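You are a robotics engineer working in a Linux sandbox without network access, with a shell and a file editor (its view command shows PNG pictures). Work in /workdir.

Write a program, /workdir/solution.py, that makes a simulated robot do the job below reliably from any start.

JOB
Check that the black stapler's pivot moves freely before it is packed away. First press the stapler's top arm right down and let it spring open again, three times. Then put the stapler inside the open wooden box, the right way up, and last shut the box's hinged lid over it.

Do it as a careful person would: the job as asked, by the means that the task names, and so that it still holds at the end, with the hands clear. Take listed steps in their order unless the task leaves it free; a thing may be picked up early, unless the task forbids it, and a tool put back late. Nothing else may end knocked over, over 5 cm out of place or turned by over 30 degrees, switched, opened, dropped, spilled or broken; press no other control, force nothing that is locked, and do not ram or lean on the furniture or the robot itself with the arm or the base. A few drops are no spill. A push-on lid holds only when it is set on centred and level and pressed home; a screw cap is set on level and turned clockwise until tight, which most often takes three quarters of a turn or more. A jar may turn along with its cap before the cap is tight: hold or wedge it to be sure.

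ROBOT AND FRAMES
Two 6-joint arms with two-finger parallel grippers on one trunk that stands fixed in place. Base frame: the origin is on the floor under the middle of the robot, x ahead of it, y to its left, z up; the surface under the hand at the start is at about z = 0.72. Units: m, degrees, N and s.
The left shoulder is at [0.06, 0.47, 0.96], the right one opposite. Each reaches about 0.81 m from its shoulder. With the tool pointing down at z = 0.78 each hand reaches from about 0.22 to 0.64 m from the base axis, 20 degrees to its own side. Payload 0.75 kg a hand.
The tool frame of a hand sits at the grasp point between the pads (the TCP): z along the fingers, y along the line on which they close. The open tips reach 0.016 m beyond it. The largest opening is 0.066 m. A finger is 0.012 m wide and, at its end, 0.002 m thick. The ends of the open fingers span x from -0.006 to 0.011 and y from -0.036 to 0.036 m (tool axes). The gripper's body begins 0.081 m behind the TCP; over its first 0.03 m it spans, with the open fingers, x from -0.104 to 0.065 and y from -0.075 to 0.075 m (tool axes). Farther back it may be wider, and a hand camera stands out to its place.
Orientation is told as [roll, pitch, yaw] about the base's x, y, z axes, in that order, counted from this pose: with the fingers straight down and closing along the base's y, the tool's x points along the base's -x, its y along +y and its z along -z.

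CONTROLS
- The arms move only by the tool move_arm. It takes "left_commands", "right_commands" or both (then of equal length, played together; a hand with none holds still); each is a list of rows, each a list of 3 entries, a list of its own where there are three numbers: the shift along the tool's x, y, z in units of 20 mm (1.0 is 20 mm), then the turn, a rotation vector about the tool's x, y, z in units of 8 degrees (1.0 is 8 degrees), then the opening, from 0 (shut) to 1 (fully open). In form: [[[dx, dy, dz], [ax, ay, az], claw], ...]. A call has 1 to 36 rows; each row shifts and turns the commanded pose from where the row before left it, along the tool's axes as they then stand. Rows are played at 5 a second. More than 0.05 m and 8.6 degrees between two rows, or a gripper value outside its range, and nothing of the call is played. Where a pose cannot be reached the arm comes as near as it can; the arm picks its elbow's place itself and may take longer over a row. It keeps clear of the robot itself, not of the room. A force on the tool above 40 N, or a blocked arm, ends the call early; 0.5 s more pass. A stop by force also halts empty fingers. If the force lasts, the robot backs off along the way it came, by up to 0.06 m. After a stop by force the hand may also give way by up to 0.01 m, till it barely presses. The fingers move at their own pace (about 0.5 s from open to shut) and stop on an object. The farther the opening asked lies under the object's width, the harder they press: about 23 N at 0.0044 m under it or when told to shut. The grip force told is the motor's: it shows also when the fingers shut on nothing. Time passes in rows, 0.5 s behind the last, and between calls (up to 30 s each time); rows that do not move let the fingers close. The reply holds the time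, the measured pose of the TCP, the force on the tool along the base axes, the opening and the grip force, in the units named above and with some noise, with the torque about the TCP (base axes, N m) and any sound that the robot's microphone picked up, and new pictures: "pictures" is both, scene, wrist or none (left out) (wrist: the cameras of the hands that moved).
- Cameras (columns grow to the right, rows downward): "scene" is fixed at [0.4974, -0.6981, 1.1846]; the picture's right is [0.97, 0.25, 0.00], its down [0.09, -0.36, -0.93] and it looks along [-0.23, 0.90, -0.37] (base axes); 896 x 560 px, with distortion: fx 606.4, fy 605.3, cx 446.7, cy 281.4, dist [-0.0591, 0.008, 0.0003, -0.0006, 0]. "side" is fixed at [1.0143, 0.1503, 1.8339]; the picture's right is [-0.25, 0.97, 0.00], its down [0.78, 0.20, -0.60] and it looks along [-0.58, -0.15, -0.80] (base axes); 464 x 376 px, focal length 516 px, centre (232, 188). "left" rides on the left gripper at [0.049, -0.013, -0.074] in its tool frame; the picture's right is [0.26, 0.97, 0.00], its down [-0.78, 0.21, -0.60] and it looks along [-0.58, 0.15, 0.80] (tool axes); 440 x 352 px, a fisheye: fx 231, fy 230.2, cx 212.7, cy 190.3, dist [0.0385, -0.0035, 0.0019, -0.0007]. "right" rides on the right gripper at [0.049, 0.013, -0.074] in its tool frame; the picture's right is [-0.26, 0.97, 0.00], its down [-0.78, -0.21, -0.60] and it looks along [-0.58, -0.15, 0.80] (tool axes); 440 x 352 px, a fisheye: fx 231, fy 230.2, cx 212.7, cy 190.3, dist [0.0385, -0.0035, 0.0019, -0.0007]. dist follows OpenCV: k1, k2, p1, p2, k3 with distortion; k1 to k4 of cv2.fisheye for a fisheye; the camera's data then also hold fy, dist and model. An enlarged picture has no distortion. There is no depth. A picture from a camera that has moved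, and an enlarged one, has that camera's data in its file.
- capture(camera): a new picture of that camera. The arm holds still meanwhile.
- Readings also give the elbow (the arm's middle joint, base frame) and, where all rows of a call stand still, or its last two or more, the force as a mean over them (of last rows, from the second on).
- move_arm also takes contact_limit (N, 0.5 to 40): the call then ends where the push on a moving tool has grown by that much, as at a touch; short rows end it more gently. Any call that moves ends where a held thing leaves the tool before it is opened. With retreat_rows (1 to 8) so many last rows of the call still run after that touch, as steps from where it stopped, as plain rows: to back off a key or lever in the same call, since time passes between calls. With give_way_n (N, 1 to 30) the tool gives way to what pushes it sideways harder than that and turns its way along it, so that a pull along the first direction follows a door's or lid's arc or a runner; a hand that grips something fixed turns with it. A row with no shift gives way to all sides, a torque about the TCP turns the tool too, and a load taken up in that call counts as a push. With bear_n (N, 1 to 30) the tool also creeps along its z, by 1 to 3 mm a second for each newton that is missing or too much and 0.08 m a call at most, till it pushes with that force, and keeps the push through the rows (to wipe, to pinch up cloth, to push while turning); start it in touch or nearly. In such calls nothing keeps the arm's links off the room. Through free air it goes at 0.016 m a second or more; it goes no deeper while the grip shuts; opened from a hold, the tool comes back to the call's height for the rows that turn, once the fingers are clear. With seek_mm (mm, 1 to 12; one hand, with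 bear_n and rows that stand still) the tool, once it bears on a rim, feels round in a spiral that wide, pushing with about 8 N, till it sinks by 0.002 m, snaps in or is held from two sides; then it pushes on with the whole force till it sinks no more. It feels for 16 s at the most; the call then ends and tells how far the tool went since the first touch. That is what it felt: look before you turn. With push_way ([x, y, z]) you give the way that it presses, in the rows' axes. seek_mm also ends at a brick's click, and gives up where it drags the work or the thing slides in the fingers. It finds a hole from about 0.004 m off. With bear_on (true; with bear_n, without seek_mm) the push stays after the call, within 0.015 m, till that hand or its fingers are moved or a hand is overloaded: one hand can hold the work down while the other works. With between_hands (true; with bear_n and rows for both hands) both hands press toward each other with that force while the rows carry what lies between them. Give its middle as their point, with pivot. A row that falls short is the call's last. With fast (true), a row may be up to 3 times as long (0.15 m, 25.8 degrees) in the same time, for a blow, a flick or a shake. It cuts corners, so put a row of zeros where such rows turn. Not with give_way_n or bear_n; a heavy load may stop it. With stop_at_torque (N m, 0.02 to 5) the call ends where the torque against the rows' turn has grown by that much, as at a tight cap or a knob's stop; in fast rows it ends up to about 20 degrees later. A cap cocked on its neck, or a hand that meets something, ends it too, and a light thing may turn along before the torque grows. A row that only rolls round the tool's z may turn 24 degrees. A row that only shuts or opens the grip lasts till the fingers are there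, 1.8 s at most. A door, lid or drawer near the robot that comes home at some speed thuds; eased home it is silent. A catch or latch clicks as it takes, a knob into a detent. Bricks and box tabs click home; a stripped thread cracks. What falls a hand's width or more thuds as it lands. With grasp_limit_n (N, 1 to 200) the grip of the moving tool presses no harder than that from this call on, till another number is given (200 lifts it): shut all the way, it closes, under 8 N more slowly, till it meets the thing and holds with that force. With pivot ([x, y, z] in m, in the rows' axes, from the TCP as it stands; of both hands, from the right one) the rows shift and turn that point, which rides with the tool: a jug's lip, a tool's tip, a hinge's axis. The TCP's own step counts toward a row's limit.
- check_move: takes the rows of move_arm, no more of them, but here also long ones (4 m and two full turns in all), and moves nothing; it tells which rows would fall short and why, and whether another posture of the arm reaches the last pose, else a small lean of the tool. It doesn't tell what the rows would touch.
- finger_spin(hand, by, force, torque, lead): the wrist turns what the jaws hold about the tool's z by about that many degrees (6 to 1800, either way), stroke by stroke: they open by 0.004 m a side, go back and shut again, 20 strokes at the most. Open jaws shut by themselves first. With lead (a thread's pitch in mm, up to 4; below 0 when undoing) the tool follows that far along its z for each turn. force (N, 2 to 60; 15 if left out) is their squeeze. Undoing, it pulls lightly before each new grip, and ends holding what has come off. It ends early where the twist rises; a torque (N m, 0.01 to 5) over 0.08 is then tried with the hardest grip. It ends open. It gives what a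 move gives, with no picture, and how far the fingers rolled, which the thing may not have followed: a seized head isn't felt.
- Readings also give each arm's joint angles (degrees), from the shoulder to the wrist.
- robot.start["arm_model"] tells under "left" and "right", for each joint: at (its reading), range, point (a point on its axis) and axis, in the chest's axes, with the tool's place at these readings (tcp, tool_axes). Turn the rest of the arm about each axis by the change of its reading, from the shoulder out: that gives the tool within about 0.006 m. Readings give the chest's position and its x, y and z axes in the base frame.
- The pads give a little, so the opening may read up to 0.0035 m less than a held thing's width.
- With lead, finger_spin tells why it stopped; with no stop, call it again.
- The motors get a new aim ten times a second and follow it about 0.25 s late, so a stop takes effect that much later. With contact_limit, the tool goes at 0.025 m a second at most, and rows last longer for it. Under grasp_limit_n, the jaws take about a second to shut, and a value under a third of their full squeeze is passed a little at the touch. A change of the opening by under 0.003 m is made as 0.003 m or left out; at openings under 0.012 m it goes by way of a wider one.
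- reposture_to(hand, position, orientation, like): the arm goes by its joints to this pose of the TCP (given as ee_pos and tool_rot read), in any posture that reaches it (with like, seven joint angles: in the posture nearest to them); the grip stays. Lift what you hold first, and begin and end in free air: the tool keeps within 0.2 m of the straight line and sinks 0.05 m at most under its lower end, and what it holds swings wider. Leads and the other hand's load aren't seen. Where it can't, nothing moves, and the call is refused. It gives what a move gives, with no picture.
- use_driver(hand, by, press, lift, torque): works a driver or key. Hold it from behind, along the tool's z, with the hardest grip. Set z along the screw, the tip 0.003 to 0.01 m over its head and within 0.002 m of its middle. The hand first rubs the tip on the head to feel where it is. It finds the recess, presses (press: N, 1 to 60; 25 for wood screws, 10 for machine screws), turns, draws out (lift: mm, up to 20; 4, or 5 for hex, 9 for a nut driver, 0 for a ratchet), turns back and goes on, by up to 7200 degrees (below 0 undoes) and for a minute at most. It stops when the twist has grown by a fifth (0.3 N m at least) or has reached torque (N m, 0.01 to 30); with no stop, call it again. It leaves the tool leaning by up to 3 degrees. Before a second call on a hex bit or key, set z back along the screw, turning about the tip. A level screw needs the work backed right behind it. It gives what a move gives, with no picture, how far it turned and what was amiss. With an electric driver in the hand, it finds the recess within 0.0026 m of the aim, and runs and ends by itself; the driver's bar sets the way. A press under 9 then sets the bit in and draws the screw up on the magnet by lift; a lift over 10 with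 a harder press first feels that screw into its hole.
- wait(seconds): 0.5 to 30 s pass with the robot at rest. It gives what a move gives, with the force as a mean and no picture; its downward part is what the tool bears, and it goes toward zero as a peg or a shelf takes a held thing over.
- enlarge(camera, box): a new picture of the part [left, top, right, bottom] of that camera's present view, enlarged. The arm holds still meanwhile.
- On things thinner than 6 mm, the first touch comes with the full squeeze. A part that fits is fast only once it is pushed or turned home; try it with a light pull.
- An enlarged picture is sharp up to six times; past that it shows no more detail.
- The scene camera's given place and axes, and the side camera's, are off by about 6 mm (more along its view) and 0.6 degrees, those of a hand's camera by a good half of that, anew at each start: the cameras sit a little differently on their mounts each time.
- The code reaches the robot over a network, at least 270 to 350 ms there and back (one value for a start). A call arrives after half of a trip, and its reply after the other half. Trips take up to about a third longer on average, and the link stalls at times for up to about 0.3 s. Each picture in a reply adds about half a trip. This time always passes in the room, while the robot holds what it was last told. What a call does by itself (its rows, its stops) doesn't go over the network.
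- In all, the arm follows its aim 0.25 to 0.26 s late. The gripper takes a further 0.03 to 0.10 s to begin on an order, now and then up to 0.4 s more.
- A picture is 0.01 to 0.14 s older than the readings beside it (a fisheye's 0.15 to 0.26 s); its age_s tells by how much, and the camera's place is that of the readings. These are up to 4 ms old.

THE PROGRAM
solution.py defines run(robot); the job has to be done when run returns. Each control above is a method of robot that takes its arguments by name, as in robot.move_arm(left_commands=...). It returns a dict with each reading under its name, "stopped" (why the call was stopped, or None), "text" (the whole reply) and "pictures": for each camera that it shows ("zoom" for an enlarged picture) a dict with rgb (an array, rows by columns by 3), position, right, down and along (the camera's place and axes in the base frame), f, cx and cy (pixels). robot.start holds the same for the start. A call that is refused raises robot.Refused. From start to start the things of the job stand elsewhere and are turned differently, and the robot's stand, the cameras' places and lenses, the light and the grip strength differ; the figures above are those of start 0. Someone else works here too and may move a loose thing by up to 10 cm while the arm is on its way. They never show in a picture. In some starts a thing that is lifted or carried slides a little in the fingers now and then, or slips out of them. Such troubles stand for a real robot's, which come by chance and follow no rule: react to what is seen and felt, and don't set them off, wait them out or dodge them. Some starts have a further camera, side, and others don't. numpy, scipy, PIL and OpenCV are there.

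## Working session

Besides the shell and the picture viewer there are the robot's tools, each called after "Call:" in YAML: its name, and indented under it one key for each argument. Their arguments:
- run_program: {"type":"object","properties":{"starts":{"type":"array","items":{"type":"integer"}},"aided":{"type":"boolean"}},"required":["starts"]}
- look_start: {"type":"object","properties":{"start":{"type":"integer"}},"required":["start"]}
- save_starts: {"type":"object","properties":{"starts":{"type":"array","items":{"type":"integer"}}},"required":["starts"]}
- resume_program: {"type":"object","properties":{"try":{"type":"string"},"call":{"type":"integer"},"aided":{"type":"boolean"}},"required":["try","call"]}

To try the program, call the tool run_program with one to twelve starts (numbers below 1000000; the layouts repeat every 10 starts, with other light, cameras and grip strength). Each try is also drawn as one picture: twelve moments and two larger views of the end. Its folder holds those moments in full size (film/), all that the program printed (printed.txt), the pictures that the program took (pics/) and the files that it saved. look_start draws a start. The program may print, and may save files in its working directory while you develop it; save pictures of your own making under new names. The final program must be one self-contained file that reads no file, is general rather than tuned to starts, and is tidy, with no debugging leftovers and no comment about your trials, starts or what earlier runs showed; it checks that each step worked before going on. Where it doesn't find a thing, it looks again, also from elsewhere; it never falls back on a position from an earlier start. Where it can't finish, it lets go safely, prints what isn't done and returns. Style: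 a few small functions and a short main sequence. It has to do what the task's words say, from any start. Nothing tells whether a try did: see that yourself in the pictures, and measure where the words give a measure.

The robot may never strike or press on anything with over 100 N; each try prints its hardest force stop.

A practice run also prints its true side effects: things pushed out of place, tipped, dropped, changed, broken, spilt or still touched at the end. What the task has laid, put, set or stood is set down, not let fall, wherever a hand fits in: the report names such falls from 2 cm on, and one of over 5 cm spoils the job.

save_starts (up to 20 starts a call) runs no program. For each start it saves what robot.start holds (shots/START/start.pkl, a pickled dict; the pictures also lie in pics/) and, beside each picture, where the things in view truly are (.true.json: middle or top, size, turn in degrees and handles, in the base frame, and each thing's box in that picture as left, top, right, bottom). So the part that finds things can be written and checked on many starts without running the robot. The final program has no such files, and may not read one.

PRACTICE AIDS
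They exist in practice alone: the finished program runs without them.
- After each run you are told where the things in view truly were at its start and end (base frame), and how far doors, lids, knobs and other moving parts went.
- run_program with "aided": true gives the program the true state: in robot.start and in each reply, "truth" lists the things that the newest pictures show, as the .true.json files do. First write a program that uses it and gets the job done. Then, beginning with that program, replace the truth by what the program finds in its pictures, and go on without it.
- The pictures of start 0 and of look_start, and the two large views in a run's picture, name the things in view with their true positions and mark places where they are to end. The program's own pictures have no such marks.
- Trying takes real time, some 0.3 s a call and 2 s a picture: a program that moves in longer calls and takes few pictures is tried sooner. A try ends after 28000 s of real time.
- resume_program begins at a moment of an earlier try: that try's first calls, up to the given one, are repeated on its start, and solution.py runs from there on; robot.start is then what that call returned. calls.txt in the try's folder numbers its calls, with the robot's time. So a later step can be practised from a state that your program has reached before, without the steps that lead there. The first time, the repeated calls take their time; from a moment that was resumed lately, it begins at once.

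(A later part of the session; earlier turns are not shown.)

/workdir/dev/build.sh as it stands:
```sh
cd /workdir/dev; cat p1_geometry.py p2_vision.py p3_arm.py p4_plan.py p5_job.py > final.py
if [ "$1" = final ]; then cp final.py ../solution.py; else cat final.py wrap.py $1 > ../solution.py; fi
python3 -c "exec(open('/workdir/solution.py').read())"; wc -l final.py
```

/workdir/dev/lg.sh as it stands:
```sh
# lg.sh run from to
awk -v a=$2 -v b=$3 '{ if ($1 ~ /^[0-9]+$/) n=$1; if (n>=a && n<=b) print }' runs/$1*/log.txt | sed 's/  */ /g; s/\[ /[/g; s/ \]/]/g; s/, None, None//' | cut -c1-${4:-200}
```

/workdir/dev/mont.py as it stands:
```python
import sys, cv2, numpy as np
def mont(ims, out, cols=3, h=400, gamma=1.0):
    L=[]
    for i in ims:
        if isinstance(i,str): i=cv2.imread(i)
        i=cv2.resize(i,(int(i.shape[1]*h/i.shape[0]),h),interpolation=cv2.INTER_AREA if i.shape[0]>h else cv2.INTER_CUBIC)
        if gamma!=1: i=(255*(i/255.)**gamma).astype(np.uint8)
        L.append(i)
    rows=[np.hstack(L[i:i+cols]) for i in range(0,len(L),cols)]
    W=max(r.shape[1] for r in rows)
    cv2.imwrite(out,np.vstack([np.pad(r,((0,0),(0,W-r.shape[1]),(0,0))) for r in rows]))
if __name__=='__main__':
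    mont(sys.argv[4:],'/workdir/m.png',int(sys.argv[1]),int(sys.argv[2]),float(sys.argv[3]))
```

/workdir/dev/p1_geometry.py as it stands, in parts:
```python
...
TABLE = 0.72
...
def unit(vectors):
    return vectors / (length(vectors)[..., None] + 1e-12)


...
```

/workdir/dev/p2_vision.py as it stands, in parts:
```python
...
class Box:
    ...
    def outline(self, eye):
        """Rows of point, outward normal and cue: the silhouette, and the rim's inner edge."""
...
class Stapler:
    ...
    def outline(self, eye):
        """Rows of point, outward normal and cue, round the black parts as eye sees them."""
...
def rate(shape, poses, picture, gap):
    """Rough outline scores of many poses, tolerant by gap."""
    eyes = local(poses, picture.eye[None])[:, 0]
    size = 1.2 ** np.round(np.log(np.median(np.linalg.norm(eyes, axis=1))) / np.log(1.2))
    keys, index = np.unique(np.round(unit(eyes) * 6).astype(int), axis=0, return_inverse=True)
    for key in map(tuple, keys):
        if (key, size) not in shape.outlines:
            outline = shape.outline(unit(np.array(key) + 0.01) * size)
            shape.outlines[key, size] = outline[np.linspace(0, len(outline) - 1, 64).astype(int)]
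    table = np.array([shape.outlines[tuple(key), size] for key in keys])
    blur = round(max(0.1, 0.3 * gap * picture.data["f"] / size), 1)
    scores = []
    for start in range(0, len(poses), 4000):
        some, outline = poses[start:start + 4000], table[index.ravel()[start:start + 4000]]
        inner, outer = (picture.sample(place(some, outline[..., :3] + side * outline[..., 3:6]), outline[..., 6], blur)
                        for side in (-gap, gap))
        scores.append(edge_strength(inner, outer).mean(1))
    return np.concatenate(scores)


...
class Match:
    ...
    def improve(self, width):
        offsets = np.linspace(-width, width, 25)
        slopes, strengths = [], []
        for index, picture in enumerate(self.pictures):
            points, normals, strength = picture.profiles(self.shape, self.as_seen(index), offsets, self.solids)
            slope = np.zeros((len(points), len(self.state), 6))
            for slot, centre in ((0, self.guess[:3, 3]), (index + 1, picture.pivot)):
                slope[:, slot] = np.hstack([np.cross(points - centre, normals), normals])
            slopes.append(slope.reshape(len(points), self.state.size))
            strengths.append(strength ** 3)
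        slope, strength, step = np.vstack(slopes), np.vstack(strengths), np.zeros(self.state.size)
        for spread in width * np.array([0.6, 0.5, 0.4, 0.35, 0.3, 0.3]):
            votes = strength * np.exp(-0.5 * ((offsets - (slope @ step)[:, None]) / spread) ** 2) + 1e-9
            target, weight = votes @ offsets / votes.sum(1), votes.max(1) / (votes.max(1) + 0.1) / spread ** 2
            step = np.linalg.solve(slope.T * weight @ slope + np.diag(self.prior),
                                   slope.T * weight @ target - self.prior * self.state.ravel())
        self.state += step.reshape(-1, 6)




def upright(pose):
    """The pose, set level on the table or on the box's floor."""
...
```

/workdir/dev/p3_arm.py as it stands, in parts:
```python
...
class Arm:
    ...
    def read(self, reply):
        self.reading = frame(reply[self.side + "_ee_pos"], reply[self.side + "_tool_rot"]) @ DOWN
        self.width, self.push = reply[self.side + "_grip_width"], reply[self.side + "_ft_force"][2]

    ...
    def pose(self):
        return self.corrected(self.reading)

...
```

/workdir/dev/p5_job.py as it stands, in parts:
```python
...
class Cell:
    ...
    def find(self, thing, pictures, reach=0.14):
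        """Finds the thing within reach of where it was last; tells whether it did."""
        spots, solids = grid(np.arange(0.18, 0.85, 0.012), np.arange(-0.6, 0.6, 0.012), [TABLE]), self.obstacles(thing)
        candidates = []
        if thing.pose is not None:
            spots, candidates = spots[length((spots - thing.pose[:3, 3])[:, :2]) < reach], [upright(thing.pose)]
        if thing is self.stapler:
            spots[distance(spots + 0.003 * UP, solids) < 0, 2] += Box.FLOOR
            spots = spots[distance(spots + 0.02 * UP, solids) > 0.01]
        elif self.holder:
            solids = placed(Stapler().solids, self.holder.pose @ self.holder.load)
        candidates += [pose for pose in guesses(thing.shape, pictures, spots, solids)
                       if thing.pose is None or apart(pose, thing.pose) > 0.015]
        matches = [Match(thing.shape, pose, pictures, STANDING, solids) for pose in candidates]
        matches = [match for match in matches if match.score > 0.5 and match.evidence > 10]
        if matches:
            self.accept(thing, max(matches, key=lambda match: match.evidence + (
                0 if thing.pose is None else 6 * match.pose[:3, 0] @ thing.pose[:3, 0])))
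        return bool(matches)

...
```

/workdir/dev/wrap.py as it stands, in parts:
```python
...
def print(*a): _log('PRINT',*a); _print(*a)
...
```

View /workdir/m.png

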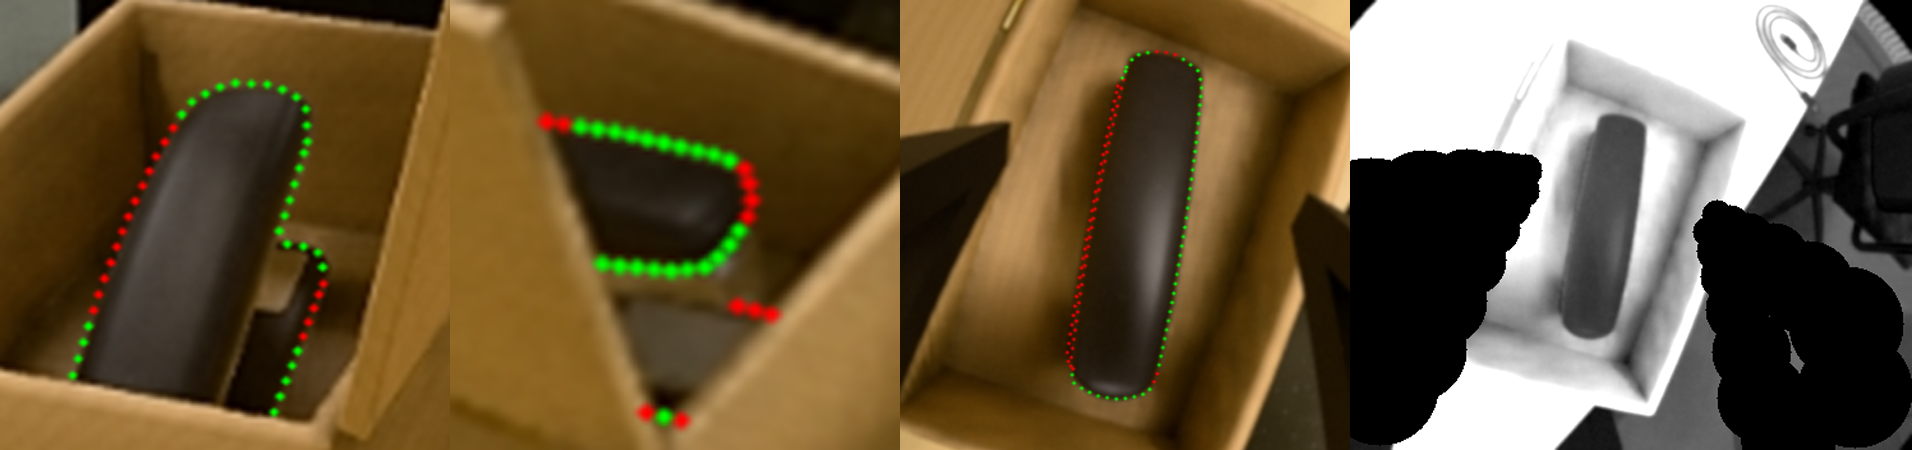

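```bash
cd /workdir; export OMP_NUM_THREADS=1 OPENBLAS_NUM_THREADS=1; cat dev/t7.py; cat > dev/t14.py <<'E'
exec(open('/workdir/dev/vt.py').read())
def cue(rgb,mode):
    red, green, blue = cv2.split(cv2.GaussianBlur(rgb.astype(np.float32), (0, 0), 0.7))
    wood = np.minimum(red, 1.25 * green) - 0.8 * blue
    wood /= max(np.percentile(wood, 90), 10)
    if mode==0: return wood/.75
    lit=wood>=min(.7,wood.max())
    r,g,b=[c/np.median(c[lit]) for c in (red,green,blue)]
    if mode==1:
        print([np.median(c[lit]).round() for c in (red,green,blue)])
        return (np.minimum(r,1.25*g)-.6*b)/.4/.75
    if mode==2: return np.sqrt(np.maximum((np.minimum(r,1.25*g)-.6*b)/.4,0))/.85
ims=[]
for run,ns in (('008_start5',(73,75)),('008_start6',(93,94))):
  P,PL=pickle.load(open(f'runs/{run}/log.pkl','rb'))
  for n,r in P:
    if n in ns:
        for x in r['pictures'].values():
            rgb=x['rgb']
            for m in range(3):
                c=cue(rgb,m); im=(np.clip(c,0,1)*255).astype(np.uint8)
                if im.shape[1]>800: im=im[200:,200:650]
                ims.append(cv2.cvtColor(im,cv2.COLOR_GRAY2BGR))
mont(ims,'m.png',6,270)
E
python3 dev/t14.py
```

```text
exec(open('/workdir/dev/vt.py').read())
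box=Box(); st=Stapler()
for s in range(int(sys.argv[1]),int(sys.argv[2])):
    r=pickle.load(open(f'shots/{s}/start.pkl','rb'))
    P=[pic(r,c) for c in sys.argv[3].split(',') if c in r['pictures']]
    t0=time.time()
    ms=sorted(search(box,P),key=lambda m:-m.evidence); m=ms[0]; t1=time.time()
    d=diff(m.pose,LAY[s%10,'block box'])
    oth=[x.evidence for x in ms if np.abs(diff(x.pose,m.pose)).max()>20]
    sol=[(m.pose@a,b) for a,b in box.solids]
    ns=sorted(search(st,P,sol),key=lambda m:-m.evidence); n=ns[0]; t2=time.time()
    e=diff(n.pose,LAY[s%10,'stapler'])
    oth2=[x.evidence for x in ns if np.abs(diff(x.pose,n.pose)[:2]).max()>25]
    fl=Match(st,n.pose@frame(turn=(0,0,180)),P,LOOSE,sol)
    print(s,'box',d[[0,1,5]],m.scores.round(2),round(m.evidence),round(max(oth,default=-99)),'| st',e[[0,1,5]],n.scores.round(2),n.counts,round(n.evidence),'flip',round(fl.evidence),'oth',round(max(oth2,default=-99)),f'{t1-t0:.1f} {t2-t1:.1f}',flush=True)
[np.float32(200.0), np.float32(163.0), np.float32(103.0)]
[np.float32(183.0), np.float32(140.0), np.float32(85.0)]
[np.float32(216.0), np.float32(178.0), np.float32(109.0)]
[np.float32(199.0), np.float32(167.0), np.float32(100.0)]
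```

View /workdir/m.png

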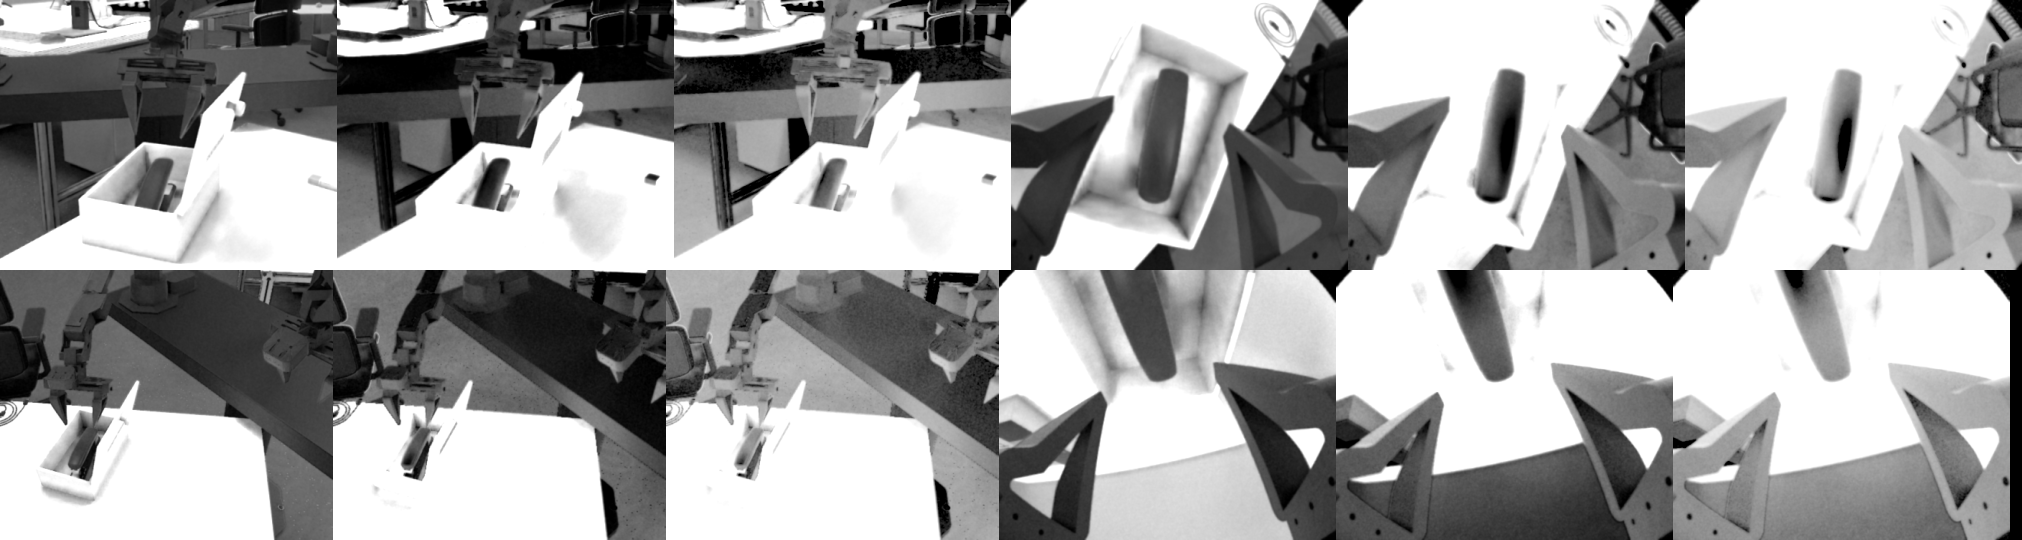

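```bash
cd /workdir; export OMP_NUM_THREADS=1 OPENBLAS_NUM_THREADS=1; python3 - <<'E'
import re
def sub(f,a,b):
    s=open(f).read(); assert s.count(a)==1,(f,a,s.count(a)); open(f,'w').write(s.replace(a,b))
sub('dev/p2_vision.py',"""            outline = shape.outline(unit(np.array(key) + 0.01) * size)
            shape.outlines[key, size] = outline[np.linspace(0, len(outline) - 1, 64).astype(int)]
""","""            outline = np.vstack([shape.outline(unit(np.array(key) + 0.01) * size), np.zeros(7)])
            shape.outlines[key, size] = outline[np.linspace(0, len(outline) - 2, 64).astype(int)]
""")
sub('dev/p2_vision.py',"""        self.state += step.reshape(-1, 6)




""","""        self.state += step.reshape(-1, 6)


""")
sub('dev/p5_job.py',"""        matches = [match for match in matches if match.score > 0.5 and match.evidence > 10]
""","""        matches = [match for match in matches if match.counts.sum() > 45
                   and match.score > (0.25 if match.pose[2, 3] > TABLE + 0.003 else 0.5)]
""")
E
sh dev/build.sh
```

```text
979 final.py
```

Call:
run_program:
  starts: [0,2,3,4,5,6]
  aided: true

```text
start 0: the program ran to its end; ended at 183 s after 96 calls; force stops 0; side effects: none; picture: runs/009_start0/film.png
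truly, at the start (base frame, m): stapler arm middle [0.323, 0.076, 0.761], turned to -0.0 degrees (shut 0.0, open 9.0); stapler middle [0.322, 0.076, 0.736], turned 26.0 degrees; block box top [0.52, -0.011, 0.726], turned -67.0 degrees; block box lid middle [0.485, 0.073, 0.858], turned to 104.0 degrees (shut 0.0, open 104.0); eraser middle [0.432, 0.291, 0.726], turned -135.0 degrees; block box middle [0.52, -0.011, 0.754], turned -67.0 degrees
truly, at the end (base frame, m): stapler arm middle [0.52, -0.013, 0.767], turned to -0.0 degrees (shut 0.0, open 9.0); block box lid middle [0.521, -0.013, 0.792], turned to -0.0 degrees (shut 0.0, open 104.0); eraser middle [0.432, 0.291, 0.726], turned -135.0 degrees; USB cable connector middle [0.487, -0.336, 0.723], turned -135.0 degrees; USB cable connector middle [0.563, -0.328, 0.723], turned 45.0 degrees; USB cable middle [0.566, -0.339, 0.722]
truly, parts that move: stapler arm turns from 0 (shut) to 9 (open) degrees: -0 at the start, -0 to 9 on the way, -0 at the end; block box lid turns from 0 (shut) to 104 (open) degrees: 104 at the start, -0 to 104 on the way, -0 at the end

start 2: the program ran to its end; ended at 362 s after 135 calls; force stops 1, the hardest at 40 N; side effects: none; picture: runs/009_start2/film.png
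truly, at the start (base frame, m): stapler arm middle [0.274, -0.085, 0.761], turned to -0.0 degrees (shut 0.0, open 9.0); stapler middle [0.275, -0.085, 0.736], turned -166.0 degrees; block box top [0.291, -0.251, 0.726], turned 178.0 degrees; block box lid middle [0.383, -0.254, 0.858], turned to 104.0 degrees (shut 0.0, open 104.0); block box middle [0.291, -0.251, 0.754], turned 178.0 degrees; USB cable connector middle [0.166, -0.58, 0.723], turned 0.0 degrees; USB cable middle [0.16, -0.59, 0.722]; ream of paper middle [0.47, -0.68, 0.746], turned 170.0 degrees
truly, at the end (base frame, m): stapler arm middle [0.354, -0.097, 0.761], turned to -0.0 degrees (shut 0.0, open 9.0); stapler middle [0.355, -0.096, 0.736], turned -163.0 degrees; block box lid middle [0.297, -0.257, 0.792], turned to -0.0 degrees (shut 0.0, open 104.0); ream of paper middle [0.47, -0.68, 0.746], turned 170.0 degrees; block box middle [0.299, -0.257, 0.754], turned -177.0 degrees; USB cable connector middle [0.166, -0.58, 0.723], turned 0.0 degrees; USB cable middle [0.16, -0.59, 0.722]
truly, parts that move: stapler arm turns from 0 (shut) to 9 (open) degrees: -0 at the start, -0 to 9 on the way, -0 at the end; block box lid turns from 0 (shut) to 104 (open) degrees: 104 at the start, -0 to 104 on the way, -0 at the end
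test_pivot the stapler's arm was not felt to go right down
test_pivot the right arm was stopped: stopped in row 3 (right hand): the force on the tool passed its limit at 40 N (the readings are from after the stop); the commanded pose is now the measured one
test_pivot the box is not to be found
test_pivot the box is not to be found

start 3: the program ran to its end; ended at 171 s after 87 calls; force stops 0; side effects: none; picture: runs/009_start3/film.png
truly, at the start (base frame, m): stapler arm middle [0.29, 0.184, 0.761], turned to -0.0 degrees (shut 0.0, open 9.0); stapler middle [0.289, 0.183, 0.736], turned 32.0 degrees; block box top [0.601, 0.086, 0.726], turned -104.0 degrees; block box lid middle [0.623, 0.176, 0.858], turned to 104.0 degrees (shut 0.0, open 104.0); eraser middle [0.448, 0.378, 0.726], turned -135.0 degrees; block box middle [0.601, 0.086, 0.754], turned -104.0 degrees; USB cable connector middle [0.452, -0.301, 0.723], turned -135.0 degrees; USB cable connector middle [0.528, -0.293, 0.723], turned 45.0 degrees; USB cable middle [0.53, -0.304, 0.722]
truly, at the end (base frame, m): stapler arm middle [0.599, 0.091, 0.767], turned to -0.0 degrees (shut 0.0, open 9.0); stapler middle [0.6, 0.091, 0.742], turned 174.0 degrees; block box top [0.601, 0.086, 0.726], turned -104.0 degrees; block box lid middle [0.601, 0.085, 0.792], turned to -0.0 degrees (shut 0.0, open 104.0); eraser middle [0.448, 0.378, 0.726], turned -135.0 degrees; USB cable connector middle [0.452, -0.301, 0.723], turned -135.0 degrees; USB cable connector middle [0.528, -0.293, 0.723], turned 45.0 degrees; USB cable middle [0.53, -0.304, 0.722]
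truly, parts that move: stapler arm turns from 0 (shut) to 9 (open) degrees: -0 at the start, -0 to 9 on the way, -0 at the end; block box lid turns from 0 (shut) to 104 (open) degrees: 104 at the start, -0 to 104 on the way, -0 at the end

start 4: the program ran to its end; ended at 165 s after 84 calls; force stops 0; side effects: none; picture: runs/009_start4/film.png
truly, at the start (base frame, m): stapler arm middle [0.246, 0.247, 0.761], turned to -0.0 degrees (shut 0.0, open 9.0); stapler middle [0.247, 0.247, 0.736], turned -147.0 degrees; block box top [0.468, 0.04, 0.726], turned -109.0 degrees; block box lid middle [0.498, 0.126, 0.858], turned to 104.0 degrees (shut 0.0, open 104.0); eraser middle [0.447, 0.376, 0.726], turned -135.0 degrees; block box middle [0.468, 0.04, 0.754], turned -109.0 degrees
truly, at the end (base frame, m): stapler arm middle [0.467, 0.042, 0.767], turned to -0.0 degrees (shut 0.0, open 9.0); stapler middle [0.466, 0.042, 0.742], turned -11.0 degrees; block box top [0.468, 0.04, 0.726], turned -109.0 degrees; block box lid middle [0.467, 0.038, 0.792], turned to -0.0 degrees (shut 0.0, open 104.0); eraser middle [0.447, 0.376, 0.726], turned -135.0 degrees; USB cable connector middle [0.452, -0.301, 0.723], turned -135.0 degrees; USB cable connector middle [0.528, -0.293, 0.723], turned 45.0 degrees; USB cable middle [0.53, -0.304, 0.722]; block box middle [0.468, 0.04, 0.754], turned -109.0 degrees
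truly, parts that move: stapler arm turns from 0 (shut) to 9 (open) degrees: -0 at the start, -0 to 9 on the way, -0 at the end; block box lid turns from 0 (shut) to 104 (open) degrees: 104 at the start, -0 to 104 on the way, -0 at the end

start 5: the program ran to its end; ended at 163 s after 87 calls; force stops 0; side effects: none; picture: runs/009_start5/film.png
truly, at the start (base frame, m): stapler arm middle [0.316, 0.185, 0.761], turned to -0.0 degrees (shut 0.0, open 9.0); stapler middle [0.317, 0.186, 0.736], turned -136.0 degrees; block box top [0.482, -0.061, 0.726], turned -117.0 degrees; block box lid middle [0.524, 0.021, 0.858], turned to 104.0 degrees (shut 0.0, open 104.0); eraser middle [0.441, 0.229, 0.726], turned -135.0 degrees; block box middle [0.482, -0.061, 0.754], turned -117.0 degrees
truly, at the end (base frame, m): stapler arm middle [0.481, -0.068, 0.767], turned to -0.0 degrees (shut 0.0, open 9.0); stapler middle [0.479, -0.067, 0.742], turned -27.0 degrees; block box top [0.482, -0.061, 0.726], turned -117.0 degrees; block box lid middle [0.481, -0.062, 0.792], turned to -0.0 degrees (shut 0.0, open 104.0); eraser middle [0.441, 0.229, 0.726], turned -135.0 degrees; block box middle [0.482, -0.061, 0.754], turned -117.0 degrees
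truly, parts that move: stapler arm turns from 0 (shut) to 9 (open) degrees: -0 at the start, -0 to 9 on the way, -0 at the end; block box lid turns from 0 (shut) to 104 (open) degrees: 104 at the start, -0 to 104 on the way, -0 at the end

start 6: the program ran to its end; ended at 194 s after 106 calls; force stops 0; side effects: none; picture: runs/009_start6/film.png
truly, at the start (base frame, m): stapler arm middle [0.362, 0.127, 0.761], turned to -0.0 degrees (shut 0.0, open 9.0); stapler middle [0.362, 0.129, 0.736], turned -96.0 degrees; block box top [0.561, -0.072, 0.726], turned -57.0 degrees; block box lid middle [0.511, 0.005, 0.858], turned to 104.0 degrees (shut 0.0, open 104.0); block box middle [0.561, -0.072, 0.754], turned -57.0 degrees
truly, at the end (base frame, m): stapler arm middle [0.567, -0.068, 0.767], turned to -0.0 degrees (shut 0.0, open 9.0); stapler middle [0.568, -0.068, 0.742], turned -139.0 degrees; block box lid middle [0.562, -0.074, 0.792], turned to -0.0 degrees (shut 0.0, open 104.0); eraser middle [0.522, 0.327, 0.726], turned -135.0 degrees
truly, parts that move: stapler arm turns from 0 (shut) to 9 (open) degrees: -0 at the start, -0 to 9 on the way, -0 at the end; block box lid turns from 0 (shut) to 104 (open) degrees: 104 at the start, -0 to 104 on the way, -0 at the end
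```

```bash
cd /workdir; sh dev/lg.sh 009_start2 0 75 190
```

```text
 0 SEE box [0.2871 -0.2529 0.72 -0. 0. 177.9] [0.64 0.63] [255 203] ev 150 others []
 0 SEE stapler [0.2698 -0.0914 0.72 -0. 0. -165.7] [0.71 0.76] [141 87] ev 98 others [(55, 152)]
 0 SEE stapler [0.2697 -0.0917 0.72 -0. 0. -165.7] [0.71 0.76] [141 87] ev 99 others [(54, 151)]
 1 t=15 l travel<park at [0.2017 0.2808 1.06] lag [1.7 -1.2 0. 0.7 -0.4 0.1] F [5.5, -6.3, 5.4] w 0.0659 span 0.383 
 2 t=23 r travel<hover at [0.2878 -0.0892 0.8551] lag [3.5 -1.2 3.3 -0.3 -0.7 0.] F [2.5, 3.2, 6.1] w 0.0659 span 0.466 
 truth [('stapler arm', [0.274, -0.085, 0.761]), ('stapler', [0.275, -0.085, 0.736], -166.0, 0), ('block box', [0.291, -0.251, 0.754], 178.0, 0)]
 5 SEE stapler [0.2725 -0.0865 0.72 -0. 0. -166.9] [0.7 0.7 0.75] [141 59 113] ev 127 others [(77, 156)] [4.4 1. -4.8 1.3 -3.3 8.2]
 6 t=29 r press_once<test_pivot at [0.3166 -0.0803 0.8182] lag [-1.5 -4.7 -1.6 -1. -0.3 0.4] F [-10.6, -14.5, 2.8] w 0.0102 span 0.484 
 7 t=30 r settle<settle at [0.3194 -0.0762 0.8102] lag [-0.2 -5.3 -0.2 -1.1 -0.1 0.2] F [-11.7, -14.3, 2.3] w 0.0102 span 0.486 
 settled [0.8 -0.4 1.3 -0. 0.1 -0.2]
 8 t=31 r press_once<test_pivot at [0.322 -0.0725 0.793] lag [3.7 -2.3 2. -0.7 -0.3 -0.3] F [-0.2, -1.5, 5.5] w 0.0102 span 0.486 
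 9 t=32 r press_once<test_pivot at [0.322 -0.0723 0.7889] lag [3.8 -2.1 1.4 -0.7 -0.3 -0.3] F [-0.5, -1.4, 5.3] w 0.0102 span 0.486 
 10 t=34 r press_once<test_pivot at [0.3217 -0.0725 0.7857] lag [3.5 -2.3 1.7 -0.8 -0.2 -0.3] F [-2.7, -3.7, 4.7] w 0.0102 span 0.486 
 11 t=34 r press_once<test_pivot at [0.3218 -0.0717 0.7821] lag [3.6 -1.5 1.6 -0.7 -0.3 -0.3] F [-0.8, -2.6, 5.4] w 0.0102 span 0.486 
 12 t=36 r press_once<test_pivot at [0.3221 -0.0706 0.7796] lag [3.8 -0.4 2.6 -0.5 -0.5 -0.3] F [2.4, 2.0, 4.7] w 0.0102 span 0.486 
 13 t=37 r press_once<test_pivot at [0.322 -0.0707 0.7753] lag [3.8 -0.5 1.8 -0.5 -0.4 -0.2] F [2.2, 2.8, 5.5] w 0.0102 span 0.486 
 14 t=38 r press_once<test_pivot at [0.3222 -0.0708 0.7721] lag [3.9 -0.6 2.1 -0.5 -0.5 -0.2] F [2.1, 3.3, 4.9] w 0.0102 span 0.485 
 15 t=39 r press_once<test_pivot at [0.3216 -0.0714 0.7678] lag [3.4 -1.2 1.3 -0.6 -0.4 -0.1] F [-1.1, -1.7, 4.8] w 0.0102 span 0.485 
 16 t=40 r press_once<test_pivot at [0.3218 -0.0712 0.7647] lag [3.6 -1. 1.7 -0.6 -0.4 -0.1] F [-0.5, -0.7, 5.8] w 0.0102 span 0.485 
 17 t=42 r press_once<test_pivot at [0.3163 -0.0831 0.8192] lag [-1.5 -7.3 -20.6 -2.3 1.1 0.1] F [-1.5, -2.6, -9.2] w 0.0102 span 0.488 
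PRINT test_pivot the stapler's arm was not felt to go right down
 18 t=43 r grip<withdraw at [0.3164 -0.0824 0.8215] lag [-1.4 -6.6 -18.3 -2.3 1.2 0.2] F [-2.5, -4.9, -8.6] w 0.0452 span 0.489 
 19 t=45 r withdraw<run at [0.3152 -0.0881 0.8582] lag [-0.5 -5.8 -21.7 -2.5 1.1 -0.] F [-1.0, -1.8, -9.5] w 0.0452 span 0.499 
 20 t=53 r travel<park at [0.3006 -0.2796 1.0543] lag [1. 2. -5.5 -1.1 0.7 0.5] F [11.0, 9.3, 7.0] w 0.0452 span 0.432 
 22 SEE box [0.2859 -0.256 0.72 -0. 0. 178.1] [0.68 0.67] [227 202] ev 158 others []
 22 SEE stapler [0.3558 -0.0962 0.72 -0. 0. -162.3] [0.75 0.74] [142 90] ev 102 others [(36, 24), (55, 151)]
 22 SEE stapler [0.3557 -0.0963 0.72 -0. 0. -162.3] [0.75 0.74] [142 90] ev 103 others [(56, 152)]
 23 t=65 r travel<hover at [0.3721 -0.0918 0.855] lag [2.4 -0.5 3.4 -0.1 -0.5 -0.2] F [4.1, 3.2, 5.4] w 0.0659 span 0.555 
 truth [('stapler arm', [0.36, -0.091, 0.761]), ('stapler', [0.361, -0.091, 0.736], -162.0, 0), ('block box', [0.291, -0.251, 0.754], 178.0, 0)]
 26 SEE stapler [0.3554 -0.0964 0.72 -0. 0. -161.9] [0.73 0.68 0.68] [142 31 121] ev 118 others [(71, 151)] [5.6 1.3 -3.6 -0.4 -4.6 11.2]
 27 t=70 r press_once<test_pivot at [0.403 -0.083 0.817] lag [-0.7 -3.4 -1.8 -0.9 -0.2 -0.1] F [-23.5, -21.4, 0.4] w 0.0097 span 0.579 
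 28 t=71 r settle<settle at [0.4046 -0.0784 0.8099] lag [0.2 -2.1 0.3 -0.7 -0.5 -0.1] F [-0.8, -0.5, 3.8] w 0.0097 span 0.58 
 settled [0.2 2.1 1.9 0.4 -0.5 0.]
 29 t=73 r press_once<test_pivot at [0.4061 -0.0787 0.7915] lag [2.6 -1.1 1.9 -0.4 -0.5 -0.] F [2.8, 3.5, 4.0] w 0.0097 span 0.58 
 30 t=74 r press_once<test_pivot at [0.4064 -0.0784 0.7885] lag [2.9 -0.8 2.4 -0.3 -0.6 -0.] F [3.0, 3.4, 5.2] w 0.0097 span 0.58 
 31 t=75 r press_once<test_pivot at [0.4069 -0.0782 0.7861] lag [3.4 -0.7 3.6 -0.1 -0.8 -0.2] F [8.0, 7.7, 6.1] w 0.0097 span 0.579 
 32 t=76 r press_once<test_pivot at [0.4068 -0.0785 0.7835] lag [3.3 -1. 4.5 -0.1 -0.8 -0.2] F [7.7, 7.5, 7.1] w 0.0097 span 0.578 
 33 t=77 r press_once<test_pivot at [0.4073 -0.0783 0.7817] lag [3.8 -0.8 6.2 0. -0.9 -0.1] F [5.5, 5.3, 7.3] w 0.0097 span 0.578 
 34 t=78 r press_once<test_pivot at [0.4068 -0.0788 0.7772] lag [3.3 -1.2 5.1 -0.2 -0.7 -0.1] F [-18.9, -18.9, 6.9] w 0.0097 span 0.579 
 35 t=79 r press_once<test_pivot at [0.4074 -0.0787 0.7751] lag [3.9 -1.2 6.5 -0.2 -0.6 -0.2] F [-2.3, -2.7, 8.2] w 0.0097 span 0.579 
 !! heard: thud
 36 t=80 r press_once<test_pivot at [0.4076 -0.0787 0.7727] lag [4.1 -1.3 7.7 -0. -0.7 -0.2] F [-12.4, -12.2, 10.5] w 0.0097 span 0.579 
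 37 t=81 r press_once<test_pivot at [0.4078 -0.0786 0.7726] lag [4.3 -1.2 11.1 0.1 -0.7 -0.] F [-1.0, -1.3, 14.8] w 0.0097 span 0.579 
 38 t=82 r press_once<test_pivot at [0.4078 -0.0785 0.7725] lag [4.3 -1.1 14.5 0.1 -0.7 0.] F [-6.6, -7.3, 17.3] w 0.0097 span 0.579 
 39 t=85 r press_once<test_pivot at [0.3997 -0.0863 0.8132] lag [-3.6 -6.3 -25.7 -2.2 1.6 -0.1] F [-2.8, -4.3, -8.8] w 0.0097 span 0.581 
 40 t=88 r travel<hover at [0.3713 -0.0905 0.8576] lag [2.3 0.4 6. -0.3 -0.4 0.] F [3.7, 4.9, 6.2] w 0.0659 span 0.555 
 truth [('stapler arm', [0.357, -0.094, 0.761]), ('stapler', [0.358, -0.094, 0.736], -163.0, 0), ('block box', [0.291, -0.251, 0.754], 178.0, 0)]
 43 SEE stapler [0.352 -0.0992 0.72 -0. 0. -162.5] [0.73 0.7 0.66] [142 30 120] ev 116 others [(70, 152)] [5.1 2. -3.4 -1.5 -5.3 11.5]
 44 t=93 r press_once<test_pivot at [0.4025 -0.0831 0.8171] lag [1.9 -0.2 -1.7 -0.6 -0.1 0.3] F [7.3, 6.2, 3.6] w 0.0104 span 0.575 
 45 t=94 r settle<settle at [0.4014 -0.0835 0.8077] lag [2.6 -0.8 -1.8 -1.1 -0.4 0.1] F [8.6, 7.6, 3.7] w 0.0104 span 0.572 
 settled [0.2 0.2 -0.3 -0.4 -0.5 -0.2]
 46 t=96 r press_once<test_pivot at [0.401 -0.0829 0.7945] lag [2.9 -0.8 2.9 -0.6 -0.6 0.1] F [5.3, 5.1, 5.5] w 0.0104 span 0.569 
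 47 t=97 r press_once<test_pivot at [0.4008 -0.0828 0.7904] lag [2.7 -0.7 2.3 -0.7 -0.6 -0.] F [4.8, 5.1, 4.6] w 0.0104 span 0.569 
 48 t=98 r press_once<test_pivot at [0.4009 -0.0826 0.7878] lag [2.8 -0.5 3.2 -0.6 -0.6 -0.1] F [3.1, 2.5, 6.1] w 0.0104 span 0.569 
 49 t=99 r press_once<test_pivot at [0.4013 -0.0827 0.7845] lag [3.2 -0.6 3.4 -0.4 -0.9 -0.1] F [7.4, 6.9, 7.5] w 0.0104 span 0.568 
 50 t=100 r press_once<test_pivot at [0.4015 -0.0832 0.782] lag [3.4 -1.1 4.4 -0.4 -0.8 0.] F [-3.8, -3.9, 7.9] w 0.0105 span 0.568 
 51 t=101 r press_once<test_pivot at [0.4016 -0.0833 0.7785] lag [3.5 -1.2 4.4 -0.5 -0.6 -0.1] F [-6.9, -7.5, 6.6] w 0.0104 span 0.568 
 52 t=102 r press_once<test_pivot at [0.4018 -0.0833 0.776] lag [3.7 -1.2 5.4 -0.3 -0.7 -0.1] F [-5.8, -6.8, 7.6] w 0.0104 span 0.567 
 53 t=103 r press_once<test_pivot at [0.4024 -0.0831 0.7733] lag [4.3 -1. 6.2 -0.3 -0.8 -0.1] F [-5.2, -6.2, 8.3] w 0.0104 span 0.568 
 !! heard: thud
 54 t=104 r press_once<test_pivot at [0.4026 -0.083 0.7723] lag [4.5 -0.9 8.7 -0.3 -0.8 -0.1] F [-2.1, -3.2, 11.8] w 0.0104 span 0.568 
 55 t=105 r press_once<test_pivot at [0.4026 -0.0829 0.7722] lag [4.5 -0.8 12.1 -0.2 -0.8 -0.2] F [-15.9, -17.4, 14.8] w 0.0104 span 0.568 
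 56 t=106 r press_once<test_pivot at [0.4027 -0.0827 0.7721] lag [4.6 -0.6 15.5 -0.2 -0.9 -0.1] F [-5.1, -9.3, 18.8] w 0.0104 span 0.568 
 57 t=108 r press_once<test_pivot at [0.3983 -0.0888 0.8123] lag [-1.9 -5.6 -26.6 -2.2 1.6 0.1] F [-3.3, -3.7, -8.7] w 0.0104 span 0.575 
 58 t=112 r travel<hover at [0.3652 -0.0957 0.8551] lag [-0.7 -1.8 3.5 -0.3 -0.6 0.4] F [3.1, 4.5, 6.1] w 0.0659 span 0.543 
 truth [('stapler arm', [0.354, -0.097, 0.761]), ('stapler', [0.355, -0.096, 0.736], -163.0, 0), ('block box', [0.291, -0.251, 0.754], 178.0, 0)]
 61 SEE stapler [0.3499 -0.1019 0.72 -0. 0. -162.5] [0.72 0.71 0.66] [142 32 121] ev 116 others [(70, 152)] [5.3 2.1 -4. -2.1 -5.4 10.4]
 62 t=116 r press_once<test_pivot at [0.4069 -0.0917 0.8348] lag [8.1 -6.1 16. -0.1 -2.1 -0.1] F [-10.8, -15.3, 15.5] w 0.0099 span 0.566 
 63 t=118 r settle<settle at [0.4137 -0.0865 0.8343] lag [22.4 -7.3 42.5 1.3 -5. 0.1] F [4.5, 2.8, 1.6] w 0.0099 span 0.569 stopped in row 3 (right hand): the force on the tool passed its li
PRINT test_pivot the right arm was stopped: stopped in row 3 (right hand): the force on the tool passed its limit at 40 N (the readings are from after the stop); the commanded pose is now th
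 64 t=120 r grip<withdraw at [0.4137 -0.0866 0.8342] lag [-0.1 -0.1 -0.1 -0.2 -0. -0.] F [9.5, 7.9, 1.9] w 0.0449 span 0.569 
 !! heard: thud
 65 t=122 r withdraw<run at [0.4107 -0.0887 0.8615] lag [-2.1 -2.7 -18.2 -1.5 1.6 0.2] F [-3.1, -4.1, -8.8] w 0.0449 span 0.577 
 66 t=126 r travel<park at [0.2974 -0.2806 1.0589] lag [-2.1 0.6 -0.7 0.1 0.6 0.4] F [10.8, 8.2, 6.7] w 0.0449 span 0.427 
 69 t=137 r travel<view at [0.1472 -0.1406 0.9367] lag [-0.3 -0.6 7.1 1.1 -0.9 0.2] F [1.3, 3.3, 6.8] w 0.0659 span 0.394 
 truth [('stapler arm', [0.354, -0.097, 0.761]), ('stapler', [0.355, -0.096, 0.736], -163.0, 0), ('block box', [0.299, -0.257, 0.754], -177.0, 0)]
 73 t=150 r travel<park at [0.1992 -0.2812 1.0615] lag [-0.2 0.2 1.9 -0.2 -0.2 -0.] F [7.4, 10.5, 7.8] w 0.0659 span 0.384 
 74 t=158 l travel<view at [0.4216 0.4062 0.9345] lag [1.6 0.3 4.5 0.3 -0.9 -0.4] F [1.2, -0.7, 6.3] w 0.0659 span 0.417 
 truth [('stapler arm', [0.354, -0.097, 0.761]), ('stapler', [0.355, -0.096, 0.736], -163.0, 0), ('block box', [0.299, -0.257, 0.754], -177.0, 0)]
```

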